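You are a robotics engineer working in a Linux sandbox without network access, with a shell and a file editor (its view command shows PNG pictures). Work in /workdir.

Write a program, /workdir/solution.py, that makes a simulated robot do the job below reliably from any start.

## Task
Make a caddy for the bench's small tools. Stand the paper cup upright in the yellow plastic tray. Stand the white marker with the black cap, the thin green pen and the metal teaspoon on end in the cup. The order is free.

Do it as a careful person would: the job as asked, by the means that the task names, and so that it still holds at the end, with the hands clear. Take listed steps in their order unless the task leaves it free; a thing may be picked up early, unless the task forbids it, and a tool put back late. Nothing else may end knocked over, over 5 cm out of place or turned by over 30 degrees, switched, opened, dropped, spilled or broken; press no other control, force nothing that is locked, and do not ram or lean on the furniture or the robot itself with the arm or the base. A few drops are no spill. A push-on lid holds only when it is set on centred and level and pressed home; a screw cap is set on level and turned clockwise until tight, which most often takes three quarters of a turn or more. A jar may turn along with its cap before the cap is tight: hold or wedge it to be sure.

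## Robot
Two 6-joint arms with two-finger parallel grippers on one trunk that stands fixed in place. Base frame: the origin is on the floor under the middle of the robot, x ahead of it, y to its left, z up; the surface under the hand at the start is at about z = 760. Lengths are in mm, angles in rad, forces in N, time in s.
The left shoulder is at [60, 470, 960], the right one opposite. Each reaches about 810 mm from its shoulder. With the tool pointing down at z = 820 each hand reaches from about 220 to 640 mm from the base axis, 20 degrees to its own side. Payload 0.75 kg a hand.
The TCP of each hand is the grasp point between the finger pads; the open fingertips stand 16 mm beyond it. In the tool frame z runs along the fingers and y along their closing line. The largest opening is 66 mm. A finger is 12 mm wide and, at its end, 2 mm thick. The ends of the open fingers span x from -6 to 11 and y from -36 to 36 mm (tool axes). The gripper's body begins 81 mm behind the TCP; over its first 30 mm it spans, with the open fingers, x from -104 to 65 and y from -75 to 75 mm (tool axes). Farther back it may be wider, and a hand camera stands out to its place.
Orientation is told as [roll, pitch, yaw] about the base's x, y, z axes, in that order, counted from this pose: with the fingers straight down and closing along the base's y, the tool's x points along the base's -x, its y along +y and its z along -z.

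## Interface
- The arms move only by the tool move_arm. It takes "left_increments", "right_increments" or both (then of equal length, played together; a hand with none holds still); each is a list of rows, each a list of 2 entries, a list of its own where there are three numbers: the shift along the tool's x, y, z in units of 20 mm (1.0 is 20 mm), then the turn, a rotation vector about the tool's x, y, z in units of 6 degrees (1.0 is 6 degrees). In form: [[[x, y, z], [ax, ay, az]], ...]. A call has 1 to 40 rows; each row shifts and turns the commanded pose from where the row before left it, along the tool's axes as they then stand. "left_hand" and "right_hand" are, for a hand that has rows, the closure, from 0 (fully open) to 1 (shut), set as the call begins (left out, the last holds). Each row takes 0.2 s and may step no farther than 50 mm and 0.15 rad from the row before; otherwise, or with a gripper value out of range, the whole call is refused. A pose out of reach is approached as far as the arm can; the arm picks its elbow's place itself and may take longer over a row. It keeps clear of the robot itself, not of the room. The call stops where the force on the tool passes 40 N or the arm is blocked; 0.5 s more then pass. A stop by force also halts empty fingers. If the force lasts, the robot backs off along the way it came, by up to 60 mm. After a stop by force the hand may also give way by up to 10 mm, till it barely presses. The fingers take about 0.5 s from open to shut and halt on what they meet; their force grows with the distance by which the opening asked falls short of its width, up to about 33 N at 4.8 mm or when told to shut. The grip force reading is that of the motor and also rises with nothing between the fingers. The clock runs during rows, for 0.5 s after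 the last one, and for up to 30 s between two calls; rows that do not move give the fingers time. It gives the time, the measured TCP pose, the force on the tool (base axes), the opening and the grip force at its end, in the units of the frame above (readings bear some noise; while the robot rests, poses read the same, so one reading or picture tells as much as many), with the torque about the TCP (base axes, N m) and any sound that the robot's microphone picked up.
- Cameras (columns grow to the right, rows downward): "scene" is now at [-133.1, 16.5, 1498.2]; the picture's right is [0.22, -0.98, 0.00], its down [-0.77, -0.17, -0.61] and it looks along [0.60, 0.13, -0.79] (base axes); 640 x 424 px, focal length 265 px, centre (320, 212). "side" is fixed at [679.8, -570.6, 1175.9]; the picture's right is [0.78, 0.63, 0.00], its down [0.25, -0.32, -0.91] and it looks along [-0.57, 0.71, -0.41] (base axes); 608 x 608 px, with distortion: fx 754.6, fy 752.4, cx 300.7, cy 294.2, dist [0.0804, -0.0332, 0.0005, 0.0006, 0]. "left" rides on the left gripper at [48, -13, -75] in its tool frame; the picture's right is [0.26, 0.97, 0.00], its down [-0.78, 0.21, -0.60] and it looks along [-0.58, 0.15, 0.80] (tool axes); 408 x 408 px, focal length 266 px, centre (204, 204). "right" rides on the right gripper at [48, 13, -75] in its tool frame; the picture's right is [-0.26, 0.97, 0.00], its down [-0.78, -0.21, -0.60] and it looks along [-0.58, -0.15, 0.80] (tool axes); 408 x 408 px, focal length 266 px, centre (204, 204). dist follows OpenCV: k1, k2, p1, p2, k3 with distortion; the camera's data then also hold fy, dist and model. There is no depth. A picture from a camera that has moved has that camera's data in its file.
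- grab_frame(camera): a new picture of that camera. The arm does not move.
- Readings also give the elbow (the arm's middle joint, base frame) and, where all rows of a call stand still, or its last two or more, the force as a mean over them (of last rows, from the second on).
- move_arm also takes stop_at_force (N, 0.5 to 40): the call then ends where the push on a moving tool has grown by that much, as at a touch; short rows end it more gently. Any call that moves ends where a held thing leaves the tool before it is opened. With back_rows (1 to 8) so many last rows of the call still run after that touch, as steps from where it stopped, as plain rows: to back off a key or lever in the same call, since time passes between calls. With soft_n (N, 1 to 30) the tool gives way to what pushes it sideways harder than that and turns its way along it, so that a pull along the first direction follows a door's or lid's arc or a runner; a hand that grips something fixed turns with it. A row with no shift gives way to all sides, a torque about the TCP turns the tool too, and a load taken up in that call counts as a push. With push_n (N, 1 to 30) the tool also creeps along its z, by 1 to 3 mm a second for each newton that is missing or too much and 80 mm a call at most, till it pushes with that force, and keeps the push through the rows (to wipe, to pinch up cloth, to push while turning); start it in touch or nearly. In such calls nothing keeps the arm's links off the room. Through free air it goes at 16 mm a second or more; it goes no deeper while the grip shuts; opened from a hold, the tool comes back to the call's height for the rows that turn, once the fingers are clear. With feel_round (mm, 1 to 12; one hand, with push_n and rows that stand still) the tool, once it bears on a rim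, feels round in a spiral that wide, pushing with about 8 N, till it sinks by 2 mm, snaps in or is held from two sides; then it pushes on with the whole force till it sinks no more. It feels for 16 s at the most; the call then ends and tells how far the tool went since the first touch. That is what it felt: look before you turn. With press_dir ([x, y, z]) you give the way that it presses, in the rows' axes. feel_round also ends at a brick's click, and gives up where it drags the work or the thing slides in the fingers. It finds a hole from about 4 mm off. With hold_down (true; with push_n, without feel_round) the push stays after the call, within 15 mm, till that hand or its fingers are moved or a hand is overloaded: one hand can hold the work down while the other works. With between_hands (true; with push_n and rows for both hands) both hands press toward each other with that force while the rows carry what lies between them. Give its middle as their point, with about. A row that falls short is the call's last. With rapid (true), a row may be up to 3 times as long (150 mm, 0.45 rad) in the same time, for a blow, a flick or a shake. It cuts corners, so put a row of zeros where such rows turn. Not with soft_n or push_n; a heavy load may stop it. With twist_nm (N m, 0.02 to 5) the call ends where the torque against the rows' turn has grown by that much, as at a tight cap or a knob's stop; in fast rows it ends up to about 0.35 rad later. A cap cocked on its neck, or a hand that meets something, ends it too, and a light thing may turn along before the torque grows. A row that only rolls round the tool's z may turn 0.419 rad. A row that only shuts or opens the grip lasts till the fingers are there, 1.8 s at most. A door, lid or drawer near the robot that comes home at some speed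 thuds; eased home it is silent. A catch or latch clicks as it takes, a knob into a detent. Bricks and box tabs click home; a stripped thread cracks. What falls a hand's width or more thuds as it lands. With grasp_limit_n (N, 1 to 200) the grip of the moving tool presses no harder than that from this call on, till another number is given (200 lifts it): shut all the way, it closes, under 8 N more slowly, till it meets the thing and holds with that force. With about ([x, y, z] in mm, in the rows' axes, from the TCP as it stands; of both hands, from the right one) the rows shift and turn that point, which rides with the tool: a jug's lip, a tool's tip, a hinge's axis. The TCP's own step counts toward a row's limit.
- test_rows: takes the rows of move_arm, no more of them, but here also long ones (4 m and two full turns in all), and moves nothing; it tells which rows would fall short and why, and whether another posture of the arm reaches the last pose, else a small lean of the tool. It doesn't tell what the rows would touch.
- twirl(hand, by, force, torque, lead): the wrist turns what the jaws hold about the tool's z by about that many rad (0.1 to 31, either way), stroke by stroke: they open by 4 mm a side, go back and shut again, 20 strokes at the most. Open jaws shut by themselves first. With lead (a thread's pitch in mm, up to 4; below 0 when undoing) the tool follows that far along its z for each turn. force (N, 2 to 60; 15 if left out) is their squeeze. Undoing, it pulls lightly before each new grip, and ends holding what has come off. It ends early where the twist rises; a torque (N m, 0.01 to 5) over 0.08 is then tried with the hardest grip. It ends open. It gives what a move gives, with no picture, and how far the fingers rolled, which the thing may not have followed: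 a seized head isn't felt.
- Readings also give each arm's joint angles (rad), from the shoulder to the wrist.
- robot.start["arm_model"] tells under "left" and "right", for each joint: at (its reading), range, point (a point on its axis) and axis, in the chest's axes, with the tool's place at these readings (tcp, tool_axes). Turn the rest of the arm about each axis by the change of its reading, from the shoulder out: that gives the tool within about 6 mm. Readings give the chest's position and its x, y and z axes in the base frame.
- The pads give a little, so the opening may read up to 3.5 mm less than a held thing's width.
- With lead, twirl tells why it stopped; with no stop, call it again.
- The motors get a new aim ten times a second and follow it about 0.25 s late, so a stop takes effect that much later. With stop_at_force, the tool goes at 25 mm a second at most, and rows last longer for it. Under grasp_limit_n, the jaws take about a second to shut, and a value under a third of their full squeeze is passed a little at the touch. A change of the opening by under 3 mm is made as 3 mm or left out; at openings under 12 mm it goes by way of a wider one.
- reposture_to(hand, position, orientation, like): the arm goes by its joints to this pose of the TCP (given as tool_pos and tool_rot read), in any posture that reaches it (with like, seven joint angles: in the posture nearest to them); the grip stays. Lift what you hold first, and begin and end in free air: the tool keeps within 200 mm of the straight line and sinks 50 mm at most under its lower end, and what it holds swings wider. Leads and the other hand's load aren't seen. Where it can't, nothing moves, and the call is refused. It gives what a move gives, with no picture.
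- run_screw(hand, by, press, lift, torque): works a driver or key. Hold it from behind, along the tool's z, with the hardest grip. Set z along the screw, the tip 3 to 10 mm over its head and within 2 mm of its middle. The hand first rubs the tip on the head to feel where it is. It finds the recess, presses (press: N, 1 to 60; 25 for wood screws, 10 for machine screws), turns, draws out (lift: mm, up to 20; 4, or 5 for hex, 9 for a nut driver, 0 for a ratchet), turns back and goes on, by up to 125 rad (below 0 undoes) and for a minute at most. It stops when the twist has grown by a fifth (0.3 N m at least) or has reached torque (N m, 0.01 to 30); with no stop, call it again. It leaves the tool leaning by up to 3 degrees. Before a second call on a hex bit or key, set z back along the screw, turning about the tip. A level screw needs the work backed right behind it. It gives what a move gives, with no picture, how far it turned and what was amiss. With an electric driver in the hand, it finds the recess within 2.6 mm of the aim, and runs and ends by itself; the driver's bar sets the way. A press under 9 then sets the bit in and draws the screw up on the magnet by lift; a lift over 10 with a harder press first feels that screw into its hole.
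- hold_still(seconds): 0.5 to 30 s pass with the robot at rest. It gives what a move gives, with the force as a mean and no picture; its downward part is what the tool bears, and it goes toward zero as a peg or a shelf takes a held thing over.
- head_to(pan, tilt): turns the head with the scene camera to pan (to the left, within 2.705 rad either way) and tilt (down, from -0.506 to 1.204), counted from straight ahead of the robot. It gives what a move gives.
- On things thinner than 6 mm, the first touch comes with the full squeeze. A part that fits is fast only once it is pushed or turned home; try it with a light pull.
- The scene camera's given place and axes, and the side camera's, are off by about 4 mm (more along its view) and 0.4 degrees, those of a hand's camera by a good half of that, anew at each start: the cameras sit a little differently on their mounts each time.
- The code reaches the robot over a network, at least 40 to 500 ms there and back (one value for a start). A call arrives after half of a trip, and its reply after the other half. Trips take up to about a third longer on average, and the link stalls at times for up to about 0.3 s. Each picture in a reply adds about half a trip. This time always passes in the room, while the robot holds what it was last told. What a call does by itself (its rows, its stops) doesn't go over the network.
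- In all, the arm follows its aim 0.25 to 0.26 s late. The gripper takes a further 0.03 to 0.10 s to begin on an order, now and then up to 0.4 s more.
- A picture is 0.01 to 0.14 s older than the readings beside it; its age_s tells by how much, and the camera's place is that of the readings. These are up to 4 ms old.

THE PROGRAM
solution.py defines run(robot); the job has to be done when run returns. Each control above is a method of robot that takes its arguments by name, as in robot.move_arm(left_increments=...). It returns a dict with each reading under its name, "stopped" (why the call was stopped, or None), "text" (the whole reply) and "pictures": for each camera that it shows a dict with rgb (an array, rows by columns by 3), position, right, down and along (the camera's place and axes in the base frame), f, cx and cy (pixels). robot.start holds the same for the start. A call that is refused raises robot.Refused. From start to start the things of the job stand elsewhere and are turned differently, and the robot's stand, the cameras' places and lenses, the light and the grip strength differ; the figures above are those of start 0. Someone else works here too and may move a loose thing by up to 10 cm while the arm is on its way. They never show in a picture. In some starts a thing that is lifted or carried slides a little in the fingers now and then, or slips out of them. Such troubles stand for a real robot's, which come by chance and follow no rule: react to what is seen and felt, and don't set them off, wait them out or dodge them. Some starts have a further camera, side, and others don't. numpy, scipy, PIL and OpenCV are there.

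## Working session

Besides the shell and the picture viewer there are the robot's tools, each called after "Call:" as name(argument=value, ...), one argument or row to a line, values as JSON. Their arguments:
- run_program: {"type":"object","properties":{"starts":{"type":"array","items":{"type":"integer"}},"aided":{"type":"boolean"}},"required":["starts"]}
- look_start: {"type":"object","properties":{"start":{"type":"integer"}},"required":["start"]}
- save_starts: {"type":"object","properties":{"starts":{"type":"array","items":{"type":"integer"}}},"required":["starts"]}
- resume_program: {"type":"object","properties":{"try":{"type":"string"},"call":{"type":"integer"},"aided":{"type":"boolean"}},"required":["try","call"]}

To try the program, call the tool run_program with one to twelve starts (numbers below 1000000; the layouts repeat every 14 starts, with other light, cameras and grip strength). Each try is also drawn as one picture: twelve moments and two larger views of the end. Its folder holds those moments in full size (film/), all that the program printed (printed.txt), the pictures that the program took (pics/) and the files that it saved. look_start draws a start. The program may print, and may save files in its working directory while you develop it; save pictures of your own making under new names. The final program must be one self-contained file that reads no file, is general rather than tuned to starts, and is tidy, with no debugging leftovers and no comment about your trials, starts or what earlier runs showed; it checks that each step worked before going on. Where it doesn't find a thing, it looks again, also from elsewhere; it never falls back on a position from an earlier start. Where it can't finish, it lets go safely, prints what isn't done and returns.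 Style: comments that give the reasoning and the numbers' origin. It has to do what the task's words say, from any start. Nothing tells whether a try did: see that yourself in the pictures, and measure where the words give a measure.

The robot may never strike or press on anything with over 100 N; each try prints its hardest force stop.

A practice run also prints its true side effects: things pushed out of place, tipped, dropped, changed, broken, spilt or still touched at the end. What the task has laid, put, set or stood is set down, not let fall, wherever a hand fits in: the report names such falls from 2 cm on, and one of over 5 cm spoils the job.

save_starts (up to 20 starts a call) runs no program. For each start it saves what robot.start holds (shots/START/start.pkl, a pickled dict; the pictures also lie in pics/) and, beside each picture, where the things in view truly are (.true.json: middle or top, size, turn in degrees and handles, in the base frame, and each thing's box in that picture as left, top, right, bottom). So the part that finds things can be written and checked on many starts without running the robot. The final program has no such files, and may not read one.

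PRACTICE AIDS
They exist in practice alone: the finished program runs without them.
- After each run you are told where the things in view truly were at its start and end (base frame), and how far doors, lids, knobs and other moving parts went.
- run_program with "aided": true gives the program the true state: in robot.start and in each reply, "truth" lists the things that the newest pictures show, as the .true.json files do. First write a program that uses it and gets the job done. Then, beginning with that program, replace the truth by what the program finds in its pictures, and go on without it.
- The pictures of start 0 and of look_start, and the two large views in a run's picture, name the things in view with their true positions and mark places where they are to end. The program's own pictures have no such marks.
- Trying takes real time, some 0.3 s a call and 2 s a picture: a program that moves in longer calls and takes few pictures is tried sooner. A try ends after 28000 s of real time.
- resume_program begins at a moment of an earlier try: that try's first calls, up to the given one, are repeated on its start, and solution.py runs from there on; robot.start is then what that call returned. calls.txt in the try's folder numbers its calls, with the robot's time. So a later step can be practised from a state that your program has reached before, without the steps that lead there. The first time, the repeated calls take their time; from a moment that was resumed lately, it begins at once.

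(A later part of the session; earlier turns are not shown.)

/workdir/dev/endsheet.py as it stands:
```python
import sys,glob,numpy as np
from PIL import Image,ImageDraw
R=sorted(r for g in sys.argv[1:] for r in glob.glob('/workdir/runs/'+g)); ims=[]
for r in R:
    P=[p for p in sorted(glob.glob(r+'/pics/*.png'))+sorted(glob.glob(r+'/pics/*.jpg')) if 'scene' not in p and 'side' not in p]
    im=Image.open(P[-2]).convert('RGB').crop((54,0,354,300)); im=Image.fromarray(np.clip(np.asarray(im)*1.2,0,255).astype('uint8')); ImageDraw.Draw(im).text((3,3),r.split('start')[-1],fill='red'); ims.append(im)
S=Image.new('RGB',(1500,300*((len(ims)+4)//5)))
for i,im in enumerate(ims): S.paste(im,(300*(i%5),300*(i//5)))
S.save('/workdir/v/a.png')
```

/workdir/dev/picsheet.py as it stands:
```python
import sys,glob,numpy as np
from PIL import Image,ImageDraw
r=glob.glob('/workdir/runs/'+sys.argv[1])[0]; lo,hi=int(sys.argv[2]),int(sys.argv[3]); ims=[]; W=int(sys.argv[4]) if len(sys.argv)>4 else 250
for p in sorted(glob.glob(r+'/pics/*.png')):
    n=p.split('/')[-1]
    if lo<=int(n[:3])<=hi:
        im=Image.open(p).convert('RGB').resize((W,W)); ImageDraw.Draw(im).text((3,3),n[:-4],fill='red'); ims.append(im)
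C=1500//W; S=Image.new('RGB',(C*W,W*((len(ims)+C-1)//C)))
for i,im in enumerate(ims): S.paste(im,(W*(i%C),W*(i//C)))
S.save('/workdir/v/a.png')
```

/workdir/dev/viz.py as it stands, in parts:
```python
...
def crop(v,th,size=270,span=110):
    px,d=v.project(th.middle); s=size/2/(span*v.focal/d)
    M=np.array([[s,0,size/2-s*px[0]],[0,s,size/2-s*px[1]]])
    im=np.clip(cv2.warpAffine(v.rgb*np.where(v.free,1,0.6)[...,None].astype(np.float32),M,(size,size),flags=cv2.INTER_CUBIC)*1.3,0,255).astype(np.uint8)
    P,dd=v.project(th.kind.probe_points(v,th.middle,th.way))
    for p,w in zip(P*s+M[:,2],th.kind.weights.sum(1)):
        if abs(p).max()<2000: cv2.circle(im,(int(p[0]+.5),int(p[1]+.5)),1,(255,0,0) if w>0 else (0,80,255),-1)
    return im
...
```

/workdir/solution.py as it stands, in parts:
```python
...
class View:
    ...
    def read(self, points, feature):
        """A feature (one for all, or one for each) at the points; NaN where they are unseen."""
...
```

Call:
run_program(
  starts=[42000,42001,42002,42003,42004,42005,42006],
)

```text
start 42000: the program ran to its end; ended at 433 s after 179 calls; force stops 0; side effects: none; picture: runs/040_start42000/film.png
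truly, at the start (base frame, mm): paper cup middle [390.0, -163.0, 816.0], turned 26.0 degrees; tester tray top [380.0, 50.0, 764.0], turned -90.0 degrees; marker pen middle [370.0, 143.0, 769.0], turned -4.0 degrees; paper cup top [390.0, -163.0, 765.0], turned 26.0 degrees; pen middle [305.0, 258.0, 765.0], turned 42.0 degrees; teaspoon middle [251.0, -58.0, 767.0], turned -89.0 degrees; tray for opened packs middle [380.0, 50.0, 777.0], turned -90.0 degrees; sponge middle [520.0, -120.0, 776.0]; tasting dish middle [520.0, 0.0, 775.0], turned -90.0 degrees; tasting dish middle [520.0, 100.0, 775.0], turned -90.0 degrees; stock card middle [520.0, 290.0, 760.0], turned -87.0 degrees; microfibre cloth middle [529.0, -349.0, 773.0], its own corners [[539.0, -280.0, 763.0], [608.0, -376.0, 774.0], [535.0, -463.0, 778.0], [415.0, -302.0, 763.0]], 56% lying open; ink pad middle [650.0, 220.0, 768.0], turned -90.0 degrees; rubber stamp middle [650.0, 355.0, 799.0], turned -90.0 degrees; relish carton front flap middle [772.0, -85.0, 909.0], turned to -0.0 degrees (shut 0.0, open 150.0)
truly, at the end (base frame, mm): paper cup middle [380.0, 48.0, 820.0], turned 151.0 degrees; tester tray top [380.0, 50.0, 764.0], turned -90.0 degrees; marker pen middle [386.0, 28.0, 836.0], turned 127.0 degrees; paper cup top [380.0, 48.0, 769.0], turned 151.0 degrees; pen middle [364.0, 37.0, 835.0], turned 67.0 degrees; teaspoon middle [381.0, 67.0, 834.0], turned -54.0 degrees; mint dip lid middle [537.0, 842.0, 858.0], turned -58.0 degrees; mint dip jar middle [537.0, 842.0, 814.0], turned -58.0 degrees
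truly, parts that move: relish carton front flap turns from 0 (shut) to 150 (open) degrees: -0 at the start, -0 to -0 on the way, -0 at the end; check scale tare button slides from 0 (shut) to 2 (open) mm: -0 at the start, -0 to -0 on the way, -0 at the end; relish carton right flap turns from 0 (shut) to 150 (open) degrees: -0 at the start, -0 to -0 on the way, -0 at the end

start 42001: the program ran to its end; ended at 449 s after 188 calls; force stops 0; side effects: none; picture: runs/040_start42001/film.png
truly, at the start (base frame, mm): paper cup middle [410.0, 0.0, 816.0], turned 43.0 degrees; tester tray top [398.0, 226.0, 764.0], turned 176.0 degrees; marker pen middle [483.0, 399.0, 769.0], turned -87.0 degrees; paper cup top [410.0, 0.0, 765.0], turned 43.0 degrees; pen middle [352.0, 403.0, 765.0], turned 132.0 degrees; teaspoon middle [291.0, -23.0, 767.0], turned 105.0 degrees; stock card middle [570.0, 440.0, 760.0], turned -87.0 degrees; tray for opened packs middle [398.0, 226.0, 777.0], turned 176.0 degrees; tasting dish middle [570.0, 250.0, 775.0], turned -90.0 degrees; ink pad middle [700.0, 370.0, 768.0], turned -90.0 degrees; rubber stamp middle [700.0, 505.0, 799.0], turned -90.0 degrees; tasting dish middle [570.0, 150.0, 775.0], turned -90.0 degrees; sponge middle [570.0, 30.0, 776.0]; microfibre cloth middle [579.0, -199.0, 773.0], its own corners [[589.0, -130.0, 763.0], [658.0, -226.0, 774.0], [585.0, -313.0, 778.0], [465.0, -152.0, 763.0]], 56% lying open
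truly, at the end (base frame, mm): paper cup middle [397.0, 230.0, 820.0], turned 161.0 degrees; tester tray top [398.0, 226.0, 764.0], turned 176.0 degrees; marker pen middle [399.0, 209.0, 835.0], turned -130.0 degrees; paper cup top [397.0, 230.0, 769.0], turned 161.0 degrees; pen middle [411.0, 221.0, 832.0], turned 90.0 degrees; teaspoon middle [379.0, 213.0, 833.0], turned 56.0 degrees
truly, parts that move: clear key slides from 0 (shut) to 3 (open) mm: -0 at the start, -0 to -0 on the way, -0 at the end; print key slides from 0 (shut) to 3 (open) mm: -0 at the start, -0 to -0 on the way, -0 at the end; spray bottle trigger turns from 0 (shut) to 20 (open) degrees: -0 at the start, -0 to -0 on the way, -0 at the end; relish carton front flap turns from 0 (shut) to 150 (open) degrees: -0 at the start, -0 to -0 on the way, -0 at the end; right stock cupboard door turns from 0 (shut) to 108 (open) degrees: 0 at the start, 0 to 0 on the way, 0 at the end; left stock cupboard door turns from 0 (shut) to 108 (open) degrees: 0 at the start, 0 to 0 on the way, 0 at the end

start 42002: the program ran to its end; ended at 383 s after 170 calls; force stops 0; side effects: none; picture: runs/040_start42002/film.png
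truly, at the start (base frame, mm): paper cup middle [542.0, -178.0, 816.0], turned -156.0 degrees; tester tray top [515.0, -10.0, 764.0], turned -15.0 degrees; marker pen middle [497.0, 215.0, 769.0], turned -122.0 degrees; paper cup top [542.0, -178.0, 765.0], turned -156.0 degrees; pen middle [360.0, 140.0, 765.0], turned -84.0 degrees; teaspoon middle [396.0, -220.0, 767.0], turned 145.0 degrees; tray for opened packs middle [515.0, -10.0, 777.0], turned -15.0 degrees; tasting dish middle [670.0, 50.0, 775.0], turned -90.0 degrees; tasting dish middle [670.0, -50.0, 775.0], turned -90.0 degrees; stock card middle [670.0, 240.0, 760.0], turned -87.0 degrees
truly, at the end (base frame, mm): paper cup middle [517.0, -21.0, 820.0], turned -160.0 degrees; tester tray top [515.0, -10.0, 764.0], turned -15.0 degrees; marker pen middle [527.0, -42.0, 836.0], turned -78.0 degrees; paper cup top [517.0, -21.0, 769.0], turned -160.0 degrees; pen middle [510.0, -46.0, 837.0], turned -65.0 degrees; teaspoon middle [525.0, 1.0, 836.0], turned -100.0 degrees
truly, parts that move: relish carton front flap turns from 0 (shut) to 150 (open) degrees: -0 at the start, -0 to -0 on the way, -0 at the end; right stock cupboard door turns from 0 (shut) to 108 (open) degrees: 0 at the start, 0 to 0 on the way, 0 at the end; left stock cupboard door turns from 0 (shut) to 108 (open) degrees: 0 at the start, 0 to 0 on the way, 0 at the end

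start 42003: the program ran to its end; ended at 496 s after 245 calls; force stops 0; side effects: none; picture: runs/040_start42003/film.png
truly, at the start (base frame, mm): paper cup middle [433.0, -62.0, 816.0], turned -100.0 degrees; tester tray top [391.0, 161.0, 764.0], turned -111.0 degrees; marker pen middle [468.0, 424.0, 769.0], turned -146.0 degrees; paper cup top [433.0, -62.0, 765.0], turned -100.0 degrees; pen middle [349.0, 411.0, 765.0], turned -120.0 degrees; teaspoon middle [353.0, -11.0, 767.0], turned 89.0 degrees; tray for opened packs middle [391.0, 161.0, 777.0], turned -111.0 degrees; sponge middle [570.0, 30.0, 776.0]; tasting dish middle [570.0, 150.0, 775.0], turned -90.0 degrees; microfibre cloth middle [579.0, -199.0, 773.0], its own corners [[589.0, -130.0, 763.0], [658.0, -226.0, 774.0], [585.0, -313.0, 778.0], [465.0, -152.0, 763.0]], 56% lying open; tasting dish middle [570.0, 250.0, 775.0], turned -90.0 degrees; stock card middle [570.0, 440.0, 760.0], turned -87.0 degrees
truly, at the end (base frame, mm): paper cup middle [395.0, 156.0, 820.0], turned -27.0 degrees; tester tray top [391.0, 161.0, 764.0], turned -111.0 degrees; marker pen middle [400.0, 140.0, 834.0], turned -19.0 degrees; paper cup top [395.0, 156.0, 769.0], turned -27.0 degrees; pen middle [367.0, 161.0, 837.0], turned -151.0 degrees; teaspoon middle [411.0, 154.0, 833.0], turned -176.0 degrees
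truly, parts that move: clear key slides from 0 (shut) to 3 (open) mm: -0 at the start, -0 to -0 on the way, -0 at the end; relish carton front flap turns from 0 (shut) to 150 (open) degrees: -0 at the start, -0 to -0 on the way, -0 at the end; spray bottle trigger turns from 0 (shut) to 20 (open) degrees: -0 at the start, -0 to -0 on the way, -0 at the end; right stock cupboard door turns from 0 (shut) to 108 (open) degrees: 0 at the start, 0 to 0 on the way, 0 at the end; print key slides from 0 (shut) to 3 (open) mm: -0 at the start, -0 to -0 on the way, -0 at the end; left stock cupboard door turns from 0 (shut) to 108 (open) degrees: 0 at the start, 0 to 0 on the way, 0 at the end
stopped in row 7 (right hand): the held thing left the tool
stopped in row 8 (right hand): the held thing left the tool

start 42004: the program ran to its end; ended at 440 s after 205 calls; force stops 0; side effects: none; picture: runs/040_start42004/film.png
truly, at the start (base frame, mm): paper cup middle [399.0, -114.0, 816.0], turned 162.0 degrees; tester tray top [360.0, 42.0, 764.0], turned -89.0 degrees; marker pen middle [414.0, 191.0, 769.0], turned -72.0 degrees; paper cup top [399.0, -114.0, 765.0], turned 162.0 degrees; pen middle [326.0, 297.0, 765.0], turned -175.0 degrees; teaspoon middle [320.0, -212.0, 767.0], turned 9.0 degrees; tray for opened packs middle [360.0, 42.0, 777.0], turned -89.0 degrees; sponge middle [520.0, -120.0, 776.0]; tasting dish middle [520.0, 0.0, 775.0], turned -90.0 degrees; tasting dish middle [520.0, 100.0, 775.0], turned -90.0 degrees; stock card middle [520.0, 290.0, 760.0], turned -87.0 degrees; microfibre cloth middle [529.0, -349.0, 773.0], its own corners [[539.0, -280.0, 763.0], [608.0, -376.0, 774.0], [535.0, -463.0, 778.0],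 [415.0, -302.0, 763.0]], 56% lying open; ink pad middle [650.0, 220.0, 768.0], turned -90.0 degrees
truly, at the end (base frame, mm): paper cup middle [360.0, 40.0, 820.0], turned -179.0 degrees; tester tray top [360.0, 42.0, 764.0], turned -89.0 degrees; marker pen middle [373.0, 23.0, 836.0], turned 114.0 degrees; paper cup top [360.0, 40.0, 769.0], turned -179.0 degrees; pen middle [371.0, 61.0, 836.0], turned -70.0 degrees; teaspoon middle [353.0, 63.0, 836.0], turned -73.0 degrees; mint dip lid middle [537.0, 842.0, 858.0], turned -58.0 degrees; mint dip jar middle [537.0, 842.0, 814.0], turned -58.0 degrees
truly, parts that move: relish carton front flap turns from 0 (shut) to 150 (open) degrees: -0 at the start, -0 to -0 on the way, -0 at the end; clear key slides from 0 (shut) to 3 (open) mm: -0 at the start, -0 to -0 on the way, -0 at the end; print key slides from 0 (shut) to 3 (open) mm: -0 at the start, -0 to -0 on the way, -0 at the end; spray bottle trigger turns from 0 (shut) to 20 (open) degrees: -0 at the start, -0 to -0 on the way, -0 at the end; check scale tare button slides from 0 (shut) to 2 (open) mm: -0 at the start, -0 to -0 on the way, -0 at the end
stopped in row 3 (left hand): the held thing left the tool

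start 42005: the program ran to its end; ended at 400 s after 177 calls; force stops 0; side effects: none; picture: runs/040_start42005/film.png
truly, at the start (base frame, mm): paper cup middle [426.0, 26.0, 816.0], turned 7.0 degrees; tester tray top [401.0, 179.0, 764.0], turned 78.0 degrees; marker pen middle [451.0, 326.0, 769.0], turned -2.0 degrees; paper cup top [426.0, 26.0, 765.0], turned 7.0 degrees; pen middle [319.0, 455.0, 765.0], turned 139.0 degrees; teaspoon middle [295.0, -56.0, 767.0], turned 101.0 degrees; tray for opened packs middle [401.0, 179.0, 777.0], turned 78.0 degrees; sponge middle [570.0, 30.0, 776.0]; tasting dish middle [570.0, 150.0, 775.0], turned -90.0 degrees; stock card middle [570.0, 440.0, 760.0], turned -87.0 degrees; microfibre cloth middle [579.0, -199.0, 773.0], its own corners [[589.0, -130.0, 763.0], [658.0, -226.0, 774.0], [585.0, -313.0, 778.0], [465.0, -152.0, 763.0]], 56% lying open; tasting dish middle [570.0, 250.0, 775.0], turned -90.0 degrees; ink pad middle [700.0, 370.0, 768.0], turned -90.0 degrees; rubber stamp middle [700.0, 505.0, 799.0], turned -90.0 degrees
truly, at the end (base frame, mm): paper cup middle [414.0, 184.0, 820.0], turned 104.0 degrees; tester tray top [401.0, 179.0, 764.0], turned 78.0 degrees; marker pen middle [413.0, 168.0, 833.0], turned 133.0 degrees; paper cup top [414.0, 184.0, 769.0], turned 104.0 degrees; pen middle [422.0, 179.0, 830.0], turned 130.0 degrees; teaspoon middle [426.0, 191.0, 831.0], turned -102.0 degrees
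truly, parts that move: relish carton front flap turns from 0 (shut) to 150 (open) degrees: -0 at the start, -0 to -0 on the way, -0 at the end; check scale tare button slides from 0 (shut) to 2 (open) mm: -0 at the start, -0 to -0 on the way, -0 at the end; clear key slides from 0 (shut) to 3 (open) mm: -0 at the start, -0 to -0 on the way, -0 at the end; print key slides from 0 (shut) to 3 (open) mm: -0 at the start, -0 to -0 on the way, -0 at the end; label printer hood turns from 0 (shut) to 100 (open) degrees: -0 at the start, -0 to -0 on the way, -0 at the end; right stock cupboard door turns from 0 (shut) to 108 (open) degrees: 0 at the start, 0 to 0 on the way, 0 at the end; left stock cupboard door turns from 0 (shut) to 108 (open) degrees: 0 at the start, 0 to 0 on the way, 0 at the end
stopped in row 33 (right hand): the held thing left the tool

start 42006: the program ran to its end; ended at 409 s after 181 calls; force stops 0; side effects: none; picture: runs/040_start42006/film.png
truly, at the start (base frame, mm): paper cup middle [437.0, 69.0, 816.0], turned -82.0 degrees; tester tray top [430.0, 200.0, 764.0], turned -90.0 degrees; marker pen middle [418.0, 433.0, 769.0], turned -114.0 degrees; paper cup top [437.0, 69.0, 765.0], turned -82.0 degrees; pen middle [385.0, 288.0, 765.0], turned -174.0 degrees; teaspoon middle [313.0, -93.0, 767.0], turned -3.0 degrees; sponge middle [570.0, 30.0, 776.0]; tray for opened packs middle [430.0, 200.0, 777.0], turned -90.0 degrees; tasting dish middle [570.0, 150.0, 775.0], turned -90.0 degrees; microfibre cloth middle [579.0, -199.0, 773.0], its own corners [[589.0, -130.0, 763.0], [658.0, -226.0, 774.0], [585.0, -313.0, 778.0], [465.0, -152.0, 763.0]], 56% lying open; tasting dish middle [570.0, 250.0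, 775.0], turned -90.0 degrees; stock card middle [570.0, 440.0, 760.0], turned -87.0 degrees
truly, at the end (base frame, mm): paper cup middle [429.0, 201.0, 820.0], turned -22.0 degrees; tester tray top [430.0, 200.0, 764.0], turned -90.0 degrees; marker pen middle [436.0, 187.0, 834.0], turned -88.0 degrees; paper cup top [429.0, 201.0, 769.0], turned -22.0 degrees; pen middle [399.0, 201.0, 838.0], turned -165.0 degrees; teaspoon middle [419.0, 178.0, 836.0], turned 80.0 degrees
truly, parts that move: check scale tare button slides from 0 (shut) to 2 (open) mm: -0 at the start, -0 to -0 on the way, -0 at the end; relish carton left flap turns from 0 (shut) to 150 (open) degrees: -0 at the start, -0 to -0 on the way, -0 at the end; relish carton front flap turns from 0 (shut) to 150 (open) degrees: -0 at the start, -0 to -0 on the way, -0 at the end; clear key slides from 0 (shut) to 3 (open) mm: -0 at the start, -0 to -0 on the way, -0 at the end; spray bottle trigger turns from 0 (shut) to 20 (open) degrees: -0 at the start, -0 to -0 on the way, -0 at the end; right stock cupboard door turns from 0 (shut) to 108 (open) degrees: 0 at the start, 0 to 0 on the way, 0 at the end; left stock cupboard door turns from 0 (shut) to 108 (open) degrees: 0 at the start, 0 to 0 on the way, 0 at the end
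```

```bash
cd /workdir; md5sum solution.py /tmp/final_v039.py; ls runs | tail -9
```

```text
cfb955f23b67531cbd153999414aac07  solution.py
cfb955f23b67531cbd153999414aac07  /tmp/final_v039.py
037_start28012
038_start28012
040_start42000
040_start42001
040_start42002
040_start42003
040_start42004
040_start42005
040_start42006
```

Call:
run_program(
  starts=[42007,42008,42009,42010,42011,42012,42013],
)

```text
start 42007: the program ran to its end; ended at 415 s after 167 calls; force stops 0; side effects: none; picture: runs/041_start42007/film.png
truly, at the start (base frame, mm): paper cup middle [351.0, 117.0, 816.0], turned 97.0 degrees; tester tray top [380.0, 250.0, 764.0], turned -90.0 degrees; marker pen middle [319.0, 468.0, 769.0], turned -4.0 degrees; paper cup top [351.0, 117.0, 765.0], turned 97.0 degrees; pen middle [353.0, 521.0, 765.0], turned 6.0 degrees; teaspoon middle [245.0, 82.0, 767.0], turned -115.0 degrees; tray for opened packs middle [380.0, 250.0, 777.0], turned -90.0 degrees; sponge middle [520.0, 80.0, 776.0]; tasting dish middle [520.0, 200.0, 775.0], turned -90.0 degrees; microfibre cloth middle [529.0, -149.0, 773.0], its own corners [[539.0, -80.0, 763.0], [608.0, -176.0, 774.0], [535.0, -263.0, 778.0], [415.0, -102.0, 763.0]], 56% lying open; tasting dish middle [520.0, 300.0, 775.0], turned -90.0 degrees; stock card middle [520.0, 490.0, 760.0], turned -87.0 degrees
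truly, at the end (base frame, mm): paper cup middle [381.0, 247.0, 820.0], turned 173.0 degrees; tester tray top [380.0, 250.0, 764.0], turned -90.0 degrees; marker pen middle [384.0, 227.0, 835.0], turned -24.0 degrees; paper cup top [381.0, 247.0, 769.0], turned 173.0 degrees; pen middle [355.0, 252.0, 837.0], turned -162.0 degrees; teaspoon middle [392.0, 256.0, 831.0], turned -95.0 degrees
truly, parts that move: relish carton front flap turns from 0 (shut) to 150 (open) degrees: -0 at the start, -0 to -0 on the way, -0 at the end

start 42008: the program ran to its end; ended at 395 s after 185 calls; force stops 0; side effects: none; picture: runs/041_start42008/film.png
truly, at the start (base frame, mm): paper cup middle [445.0, 16.0, 816.0], turned -92.0 degrees; tester tray top [415.0, 204.0, 764.0], turned 116.0 degrees; marker pen middle [455.0, 382.0, 769.0], turned -157.0 degrees; paper cup top [445.0, 16.0, 765.0], turned -92.0 degrees; pen middle [414.0, 316.0, 765.0], turned -177.0 degrees; teaspoon middle [310.0, 46.0, 767.0], turned 8.0 degrees; sponge middle [570.0, 30.0, 776.0]; tray for opened packs middle [415.0, 204.0, 777.0], turned 116.0 degrees; tasting dish middle [570.0, 150.0, 775.0], turned -90.0 degrees; microfibre cloth middle [579.0, -199.0, 773.0], its own corners [[589.0, -130.0, 763.0], [658.0, -226.0, 774.0], [585.0, -313.0, 778.0], [465.0, -152.0, 763.0]], 56% lying open; stock card middle [570.0, 440.0, 760.0], turned -87.0 degrees; tasting dish middle [570.0, 250.0, 775.0], turned -90.0 degrees; ink pad middle [700.0, 370.0, 768.0], turned -90.0 degrees; rubber stamp middle [700.0, 505.0, 799.0], turned -90.0 degrees
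truly, at the end (base frame, mm): paper cup middle [412.0, 206.0, 820.0], turned 21.0 degrees; tester tray top [415.0, 204.0, 764.0], turned 116.0 degrees; marker pen middle [422.0, 193.0, 834.0], turned -90.0 degrees; paper cup top [412.0, 206.0, 769.0], turned 21.0 degrees; pen middle [386.0, 197.0, 838.0], turned -131.0 degrees; teaspoon middle [406.0, 187.0, 834.0], turned 60.0 degrees
truly, parts that move: check scale tare button slides from 0 (shut) to 2 (open) mm: -0 at the start, -0 to -0 on the way, -0 at the end; relish carton front flap turns from 0 (shut) to 150 (open) degrees: -0 at the start, -0 to -0 on the way, -0 at the end; relish carton back flap turns from 0 (shut) to 150 (open) degrees: -0 at the start, -0 to -0 on the way, -0 at the end; clear key slides from 0 (shut) to 3 (open) mm: -0 at the start, -0 to -0 on the way, -0 at the end; print key slides from 0 (shut) to 3 (open) mm: -0 at the start, -0 to -0 on the way, -0 at the end; label printer hood turns from 0 (shut) to 100 (open) degrees: -0 at the start, -0 to -0 on the way, -0 at the end; spray bottle trigger turns from 0 (shut) to 20 (open) degrees: -0 at the start, -0 to -0 on the way, -0 at the end; right stock cupboard door turns from 0 (shut) to 108 (open) degrees: 0 at the start, 0 to 0 on the way, 0 at the end
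the paper cup has been moved

start 42009: the program ran to its end; ended at 410 s after 179 calls; force stops 0; side effects: none; picture: runs/041_start42009/film.png
truly, at the start (base frame, mm): paper cup middle [425.0, -35.0, 816.0], turned 15.0 degrees; tester tray top [394.0, 223.0, 764.0], turned -110.0 degrees; marker pen middle [396.0, 412.0, 769.0], turned 3.0 degrees; paper cup top [425.0, -35.0, 765.0], turned 15.0 degrees; pen middle [334.0, 479.0, 765.0], turned 18.0 degrees; teaspoon middle [290.0, -1.0, 767.0], turned 116.0 degrees; stock card middle [570.0, 440.0, 760.0], turned -87.0 degrees; tray for opened packs middle [394.0, 223.0, 777.0], turned -110.0 degrees; tasting dish middle [570.0, 250.0, 775.0], turned -90.0 degrees; rubber stamp middle [700.0, 505.0, 799.0], turned -90.0 degrees; ink pad middle [700.0, 370.0, 768.0], turned -90.0 degrees; sponge middle [570.0, 30.0, 776.0]; tasting dish middle [570.0, 150.0, 775.0], turned -90.0 degrees; microfibre cloth middle [579.0, -199.0, 773.0], its own corners [[589.0, -130.0, 763.0], [658.0, -226.0, 774.0], [585.0, -313.0, 778.0], [465.0, -152.0, 763.0]], 56% lying open
truly, at the end (base frame, mm): paper cup middle [392.0, 221.0, 820.0], turned 128.0 degrees; tester tray top [394.0, 223.0, 764.0], turned -110.0 degrees; marker pen middle [409.0, 218.0, 836.0], turned -130.0 degrees; paper cup top [392.0, 221.0, 769.0], turned 128.0 degrees; pen middle [379.0, 245.0, 837.0], turned 75.0 degrees; teaspoon middle [383.0, 197.0, 834.0], turned 72.0 degrees
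truly, parts that move: relish carton front flap turns from 0 (shut) to 150 (open) degrees: -0 at the start, -0 to -0 on the way, -0 at the end; clear key slides from 0 (shut) to 3 (open) mm: -0 at the start, -0 to -0 on the way, -0 at the end; print key slides from 0 (shut) to 3 (open) mm: -0 at the start, -0 to -0 on the way, -0 at the end; spray bottle trigger turns from 0 (shut) to 20 (open) degrees: -0 at the start, -0 to -0 on the way, -0 at the end; right stock cupboard door turns from 0 (shut) to 108 (open) degrees: 0 at the start, 0 to 0 on the way, 0 at the end; left stock cupboard door turns from 0 (shut) to 108 (open) degrees: 0 at the start, 0 to 0 on the way, 0 at the end

start 42010: the program ran to its end; ended at 346 s after 144 calls; force stops 0; side effects: none; picture: runs/041_start42010/film.png
truly, at the start (base frame, mm): paper cup middle [665.0, 493.0, 816.0], turned -125.0 degrees; tester tray top [587.0, 587.0, 764.0], turned -45.0 degrees; marker pen middle [529.0, 759.0, 769.0], turned -135.0 degrees; paper cup top [665.0, 493.0, 765.0], turned -125.0 degrees; pen middle [460.0, 627.0, 765.0], turned 85.0 degrees; teaspoon middle [675.0, 295.0, 767.0], turned -42.0 degrees
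truly, at the end (base frame, mm): paper cup middle [591.0, 587.0, 820.0], turned -67.0 degrees; tester tray top [587.0, 587.0, 764.0], turned -45.0 degrees; marker pen middle [588.0, 577.0, 832.0], turned -84.0 degrees; paper cup top [591.0, 587.0, 769.0], turned -67.0 degrees; pen middle [617.0, 578.0, 838.0], turned -62.0 degrees; teaspoon middle [600.0, 564.0, 836.0], turned 97.0 degrees
truly, parts that move: relish carton front flap turns from 0 (shut) to 150 (open) degrees: -0 at the start, -0 to -0 on the way, -0 at the end; check scale tare button slides from 0 (shut) to 2 (open) mm: -0 at the start, -0 to -0 on the way, -0 at the end; right stock cupboard door turns from 0 (shut) to 108 (open) degrees: 0 at the start, 0 to 0 on the way, 0 at the end; left stock cupboard door turns from 0 (shut) to 108 (open) degrees: 0 at the start, 0 to 0 on the way, 0 at the end; power switch slides from 0 (shut) to 10 (open) mm: 10 at the start, 10 to 10 on the way, 10 at the end

start 42011: the program ran to its end; ended at 411 s after 180 calls; force stops 0; side effects: none; picture: runs/041_start42011/film.png
truly, at the start (base frame, mm): paper cup middle [386.0, 60.0, 816.0], turned -98.0 degrees; tester tray top [375.0, 213.0, 764.0], turned -179.0 degrees; marker pen middle [422.0, 395.0, 769.0], turned -96.0 degrees; paper cup top [386.0, 60.0, 765.0], turned -98.0 degrees; pen middle [361.0, 504.0, 765.0], turned 95.0 degrees; teaspoon middle [287.0, -32.0, 767.0], turned -83.0 degrees; sponge middle [520.0, 80.0, 776.0]; tray for opened packs middle [375.0, 213.0, 777.0], turned -179.0 degrees; microfibre cloth middle [529.0, -149.0, 773.0], its own corners [[539.0, -80.0, 763.0], [608.0, -176.0, 774.0], [535.0, -263.0, 778.0], [415.0, -102.0,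 763.0]], 56% lying open; tasting dish middle [520.0, 200.0, 775.0], turned -90.0 degrees; tasting dish middle [520.0, 300.0, 775.0], turned -90.0 degrees; stock card middle [520.0, 490.0, 760.0], turned -87.0 degrees; ink pad middle [650.0, 420.0, 768.0], turned -90.0 degrees; rubber stamp middle [650.0, 555.0, 799.0], turned -90.0 degrees; relish carton front flap middle [772.0, 115.0, 909.0], turned to -0.0 degrees (shut 0.0, open 150.0)
truly, at the end (base frame, mm): paper cup middle [377.0, 214.0, 820.0], turned 10.0 degrees; tester tray top [375.0, 213.0, 764.0], turned -179.0 degrees; marker pen middle [355.0, 211.0, 836.0], turned -129.0 degrees; paper cup top [377.0, 214.0, 769.0], turned 10.0 degrees; pen middle [386.0, 206.0, 832.0], turned 91.0 degrees; teaspoon middle [379.0, 225.0, 831.0], turned -92.0 degrees
truly, parts that move: relish carton front flap turns from 0 (shut) to 150 (open) degrees: -0 at the start, -0 to -0 on the way, -0 at the end; clear key slides from 0 (shut) to 3 (open) mm: -0 at the start, -0 to -0 on the way, -0 at the end; print key slides from 0 (shut) to 3 (open) mm: -0 at the start, -0 to -0 on the way, -0 at the end; check scale tare button slides from 0 (shut) to 2 (open) mm: -0 at the start, -0 to -0 on the way, -0 at the end; relish carton back flap turns from 0 (shut) to 150 (open) degrees: -0 at the start, -0 to -0 on the way, -0 at the end; spray bottle trigger turns from 0 (shut) to 20 (open) degrees: -0 at the start, -0 to -0 on the way, -0 at the end
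the paper cup has been moved

start 42012: the program ran to its end; ended at 404 s after 181 calls; force stops 0; side effects: none; picture: runs/041_start42012/film.png
truly, at the start (base frame, mm): paper cup middle [272.0, -92.0, 816.0], turned -89.0 degrees; tester tray top [329.0, 45.0, 764.0], turned -93.0 degrees; marker pen middle [428.0, 252.0, 769.0], turned -79.0 degrees; paper cup top [272.0, -92.0, 765.0], turned -89.0 degrees; pen middle [343.0, 191.0, 765.0], turned -97.0 degrees; teaspoon middle [325.0, -199.0, 767.0], turned 152.0 degrees; tray for opened packs middle [329.0, 45.0, 777.0], turned -93.0 degrees; sponge middle [520.0, -120.0, 776.0]; tasting dish middle [520.0, 0.0, 775.0], turned -90.0 degrees; microfibre cloth middle [529.0, -349.0, 773.0], its own corners [[539.0, -280.0, 763.0], [608.0, -376.0, 774.0], [535.0, -463.0, 778.0], [415.0, -302.0, 763.0]], 56% lying open; tasting dish middle [520.0, 100.0, 775.0], turned -90.0 degrees; stock card middle [520.0, 290.0, 760.0], turned -87.0 degrees
truly, at the end (base frame, mm): paper cup middle [329.0, 43.0, 820.0], turned -93.0 degrees; tester tray top [329.0, 45.0, 764.0], turned -93.0 degrees; marker pen middle [334.0, 25.0, 835.0], turned -25.0 degrees; paper cup top [329.0, 43.0, 769.0], turned -93.0 degrees; pen middle [322.0, 32.0, 831.0], turned 95.0 degrees; teaspoon middle [326.0, 61.0, 833.0], turned -54.0 degrees; mint dip lid middle [537.0, 842.0, 858.0], turned -58.0 degrees; mint dip jar middle [537.0, 842.0, 814.0], turned -58.0 degrees
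truly, parts that move: clear key slides from 0 (shut) to 3 (open) mm: -0 at the start, -0 to -0 on the way, -0 at the end; relish carton front flap turns from 0 (shut) to 150 (open) degrees: -0 at the start, -0 to -0 on the way, -0 at the end; right stock cupboard door turns from 0 (shut) to 108 (open) degrees: 0 at the start, 0 to 0 on the way, 0 at the end; print key slides from 0 (shut) to 3 (open) mm: -0 at the start, -0 to -0 on the way, -0 at the end

start 42013: the program ran to its end; ended at 410 s after 185 calls; force stops 0; side effects: none; picture: runs/041_start42013/film.png
truly, at the start (base frame, mm): paper cup middle [441.0, -196.0, 816.0], turned 34.0 degrees; tester tray top [430.0, 0.0, 764.0], turned -90.0 degrees; marker pen middle [498.0, 182.0, 769.0], turned 90.0 degrees; paper cup top [441.0, -196.0, 765.0], turned 34.0 degrees; pen middle [312.0, 232.0, 765.0], turned 27.0 degrees; teaspoon middle [304.0, -67.0, 767.0], turned 81.0 degrees; tray for opened packs middle [430.0, 0.0, 777.0], turned -90.0 degrees; tasting dish middle [570.0, 50.0, 775.0], turned -90.0 degrees; stock card middle [570.0, 240.0, 760.0], turned -87.0 degrees; tasting dish middle [570.0, -50.0, 775.0], turned -90.0 degrees; sponge middle [570.0, -170.0, 776.0]; ink pad middle [700.0, 170.0, 768.0], turned -90.0 degrees
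truly, at the end (base frame, mm): paper cup middle [428.0, -3.0, 820.0], turned 48.0 degrees; tester tray top [430.0, 0.0, 764.0], turned -90.0 degrees; marker pen middle [417.0, -24.0, 836.0], turned -89.0 degrees; paper cup top [428.0, -3.0, 769.0], turned 48.0 degrees; pen middle [438.0, -29.0, 837.0], turned -123.0 degrees; teaspoon middle [426.0, 13.0, 832.0], turned -40.0 degrees
truly, parts that move: relish carton front flap turns from 0 (shut) to 150 (open) degrees: -0 at the start, -0 to -0 on the way, -0 at the end; clear key slides from 0 (shut) to 3 (open) mm: -0 at the start, -0 to -0 on the way, -0 at the end; print key slides from 0 (shut) to 3 (open) mm: -0 at the start, -0 to -0 on the way, -0 at the end; power switch slides from 0 (shut) to 10 (open) mm: 10 at the start, 10 to 10 on the way, 10 at the end; label printer hood turns from 0 (shut) to 100 (open) degrees: -0 at the start, -0 to -0 on the way, -0 at the end; spray bottle trigger turns from 0 (shut) to 20 (open) degrees: -0 at the start, -0 to -0 on the way, -0 at the end; right stock cupboard door turns from 0 (shut) to 108 (open) degrees: 0 at the start, 0 to 0 on the way, 0 at the end; relish carton back flap turns from 0 (shut) to 150 (open) degrees: -0 at the start, -0 to -0 on the way, -0 at the end
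```

```bash
cd /workdir; md5sum solution.py; python -m pyflakes solution.py; grep -n "open(\|pickle\|truth" solution.py; python dev/endsheet.py '040_*' '041_*'; cp v/a.png v/end.png
python - <<'E'
from PIL import Image, ImageDraw
import glob
rows=[]
for s in (42003,42004,42005):
    r=glob.glob(f'/workdir/runs/040_start{s}')[0]
    P=sorted(p for p in glob.glob(r+'/pics/*_scene.png'))[1:]
    print(s,len(P))
    for p in P:
        im=Image.open(p).convert('RGB').crop((150,100,430,330)).resize((200,164)); ImageDraw.Draw(im).text((3,3),f'{s} {p[-13:-10]}',fill='red'); rows.append(im)
C=8; S=Image.new('RGB',(C*200,164*((len(rows)+C-1)//C)))
for i,im in enumerate(rows): S.paste(im,(200*(i%C),164*(i//C)))
S.save('/workdir/v/a.png')
E
```

```text
cfb955f23b67531cbd153999414aac07  solution.py
42003 11
42004 10
42005 7
python3.13: No module named pyflakes
```

View /workdir/v/end.png

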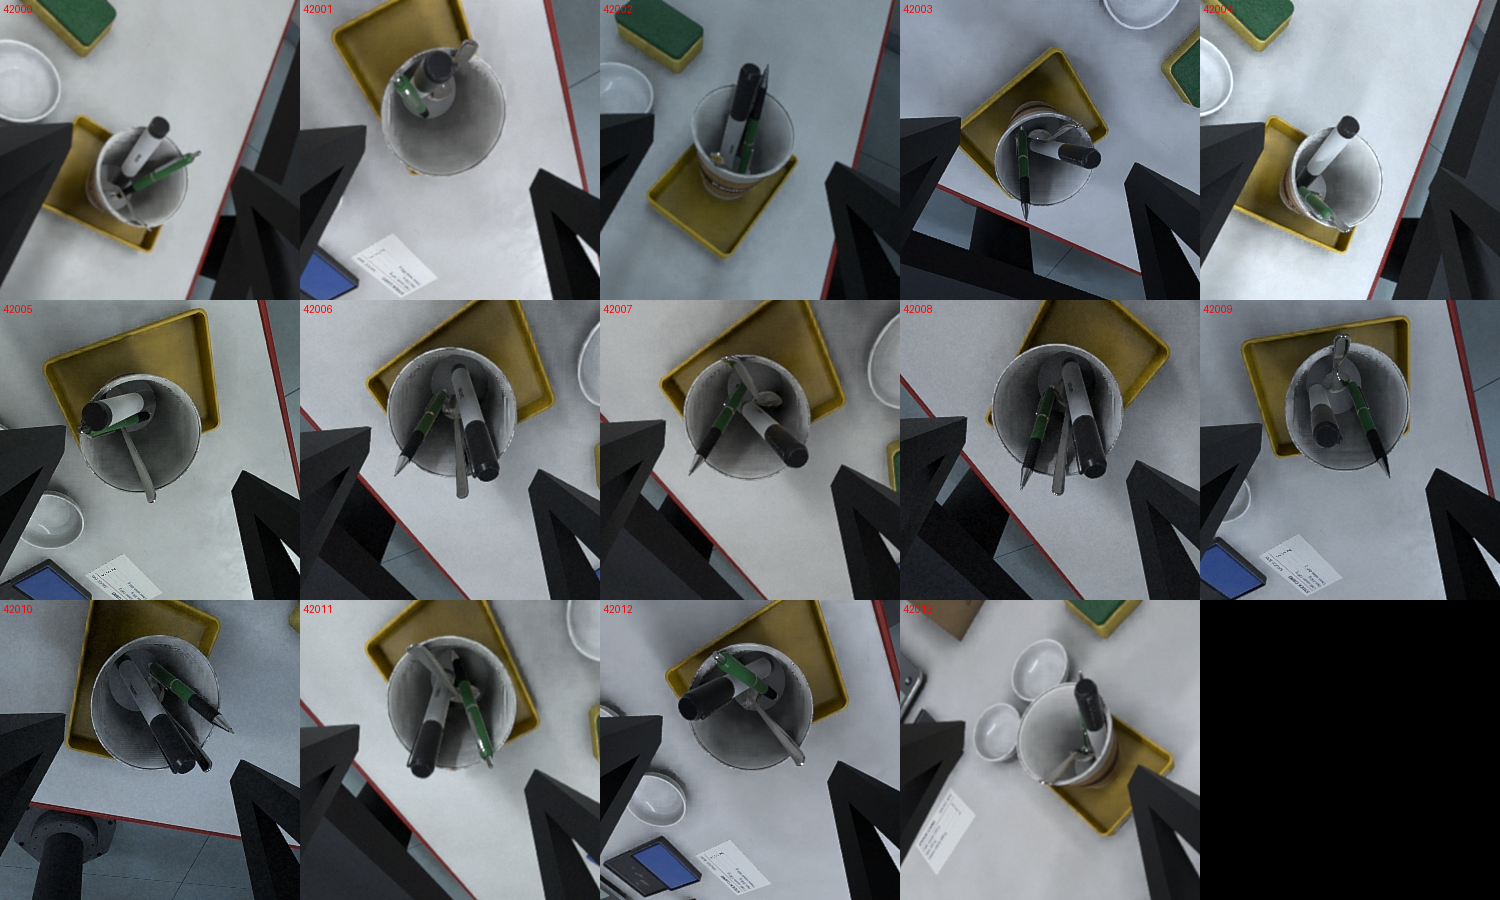

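View /workdir/v/a.png

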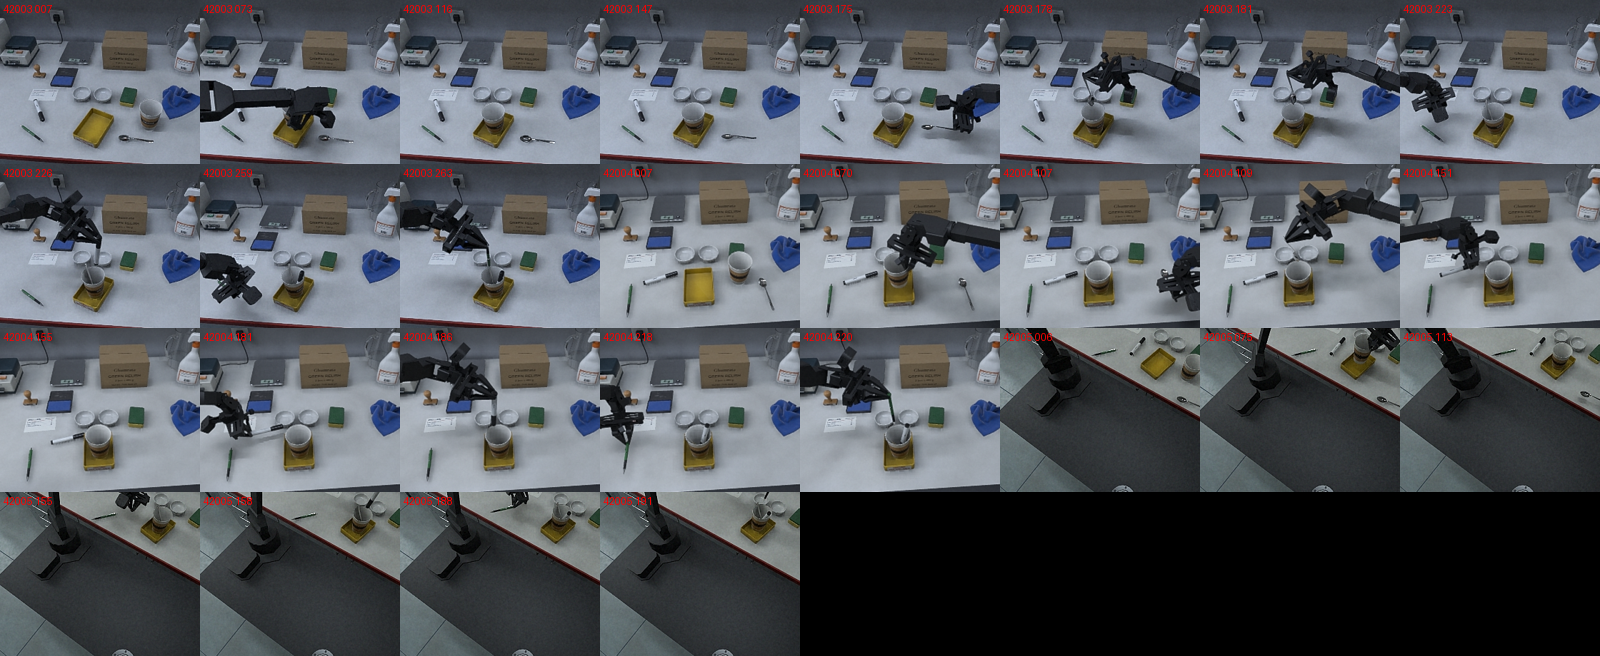

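```bash
cd /workdir; python dev/picsheet.py '040_start42005' 97 140 300; sed -n 92,116p runs/040_start42005/calls.txt | tr '\n' ';'; echo; python - <<'E'
import ast,re
src=open('/workdir/solution.py').read(); t=ast.parse(src)
names=[n.name for n in ast.walk(t) if isinstance(n,(ast.FunctionDef,ast.ClassDef))]
names+=[a.asname or a.name for n in t.body if isinstance(n,(ast.Import,ast.ImportFrom)) for a in n.names]
names+=[x.id for n in t.body if isinstance(n,ast.Assign) for g in n.targets for x in ast.walk(g) if isinstance(x,ast.Name)]
print('unused:',[n for n in set(names) if len(re.findall(r'\b'+n+r'\b',src))<2])
E
```

```text
92 224.4 s grab_frame;93 232.7 s move_arm;94 234.0 s move_arm;95 242.7 s move_arm;96 243.6 s move_arm;97 245.0 s move_arm;98 245.0 s grab_frame;99 247.9 s move_arm;100 248.8 s move_arm;101 249.8 s move_arm;102 249.8 s grab_frame;103 252.7 s move_arm;104 252.8 s grab_frame;105 264.1 s move_arm;106 265.1 s move_arm;107 269.4 s move_arm;108 269.5 s grab_frame;109 273.4 s move_arm;110 273.4 s grab_frame;111 276.5 s move_arm;112 276.5 s grab_frame;113 285.3 s move_arm;114 287.7 s move_arm;115 287.7 s grab_frame;116 290.4 s move_arm;
unused: []
```

View /workdir/v/a.png

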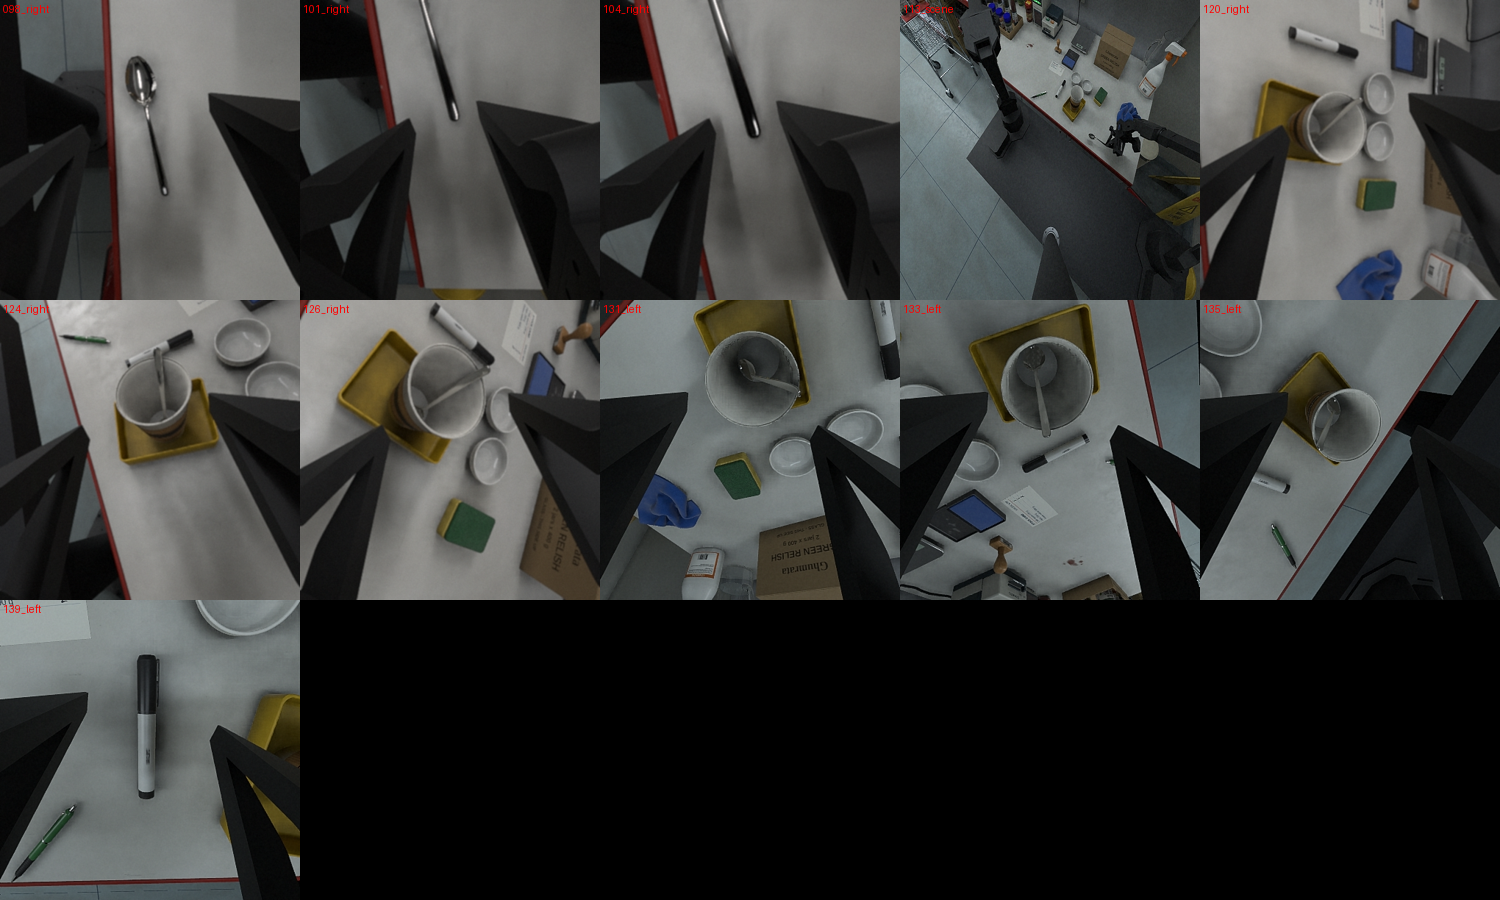

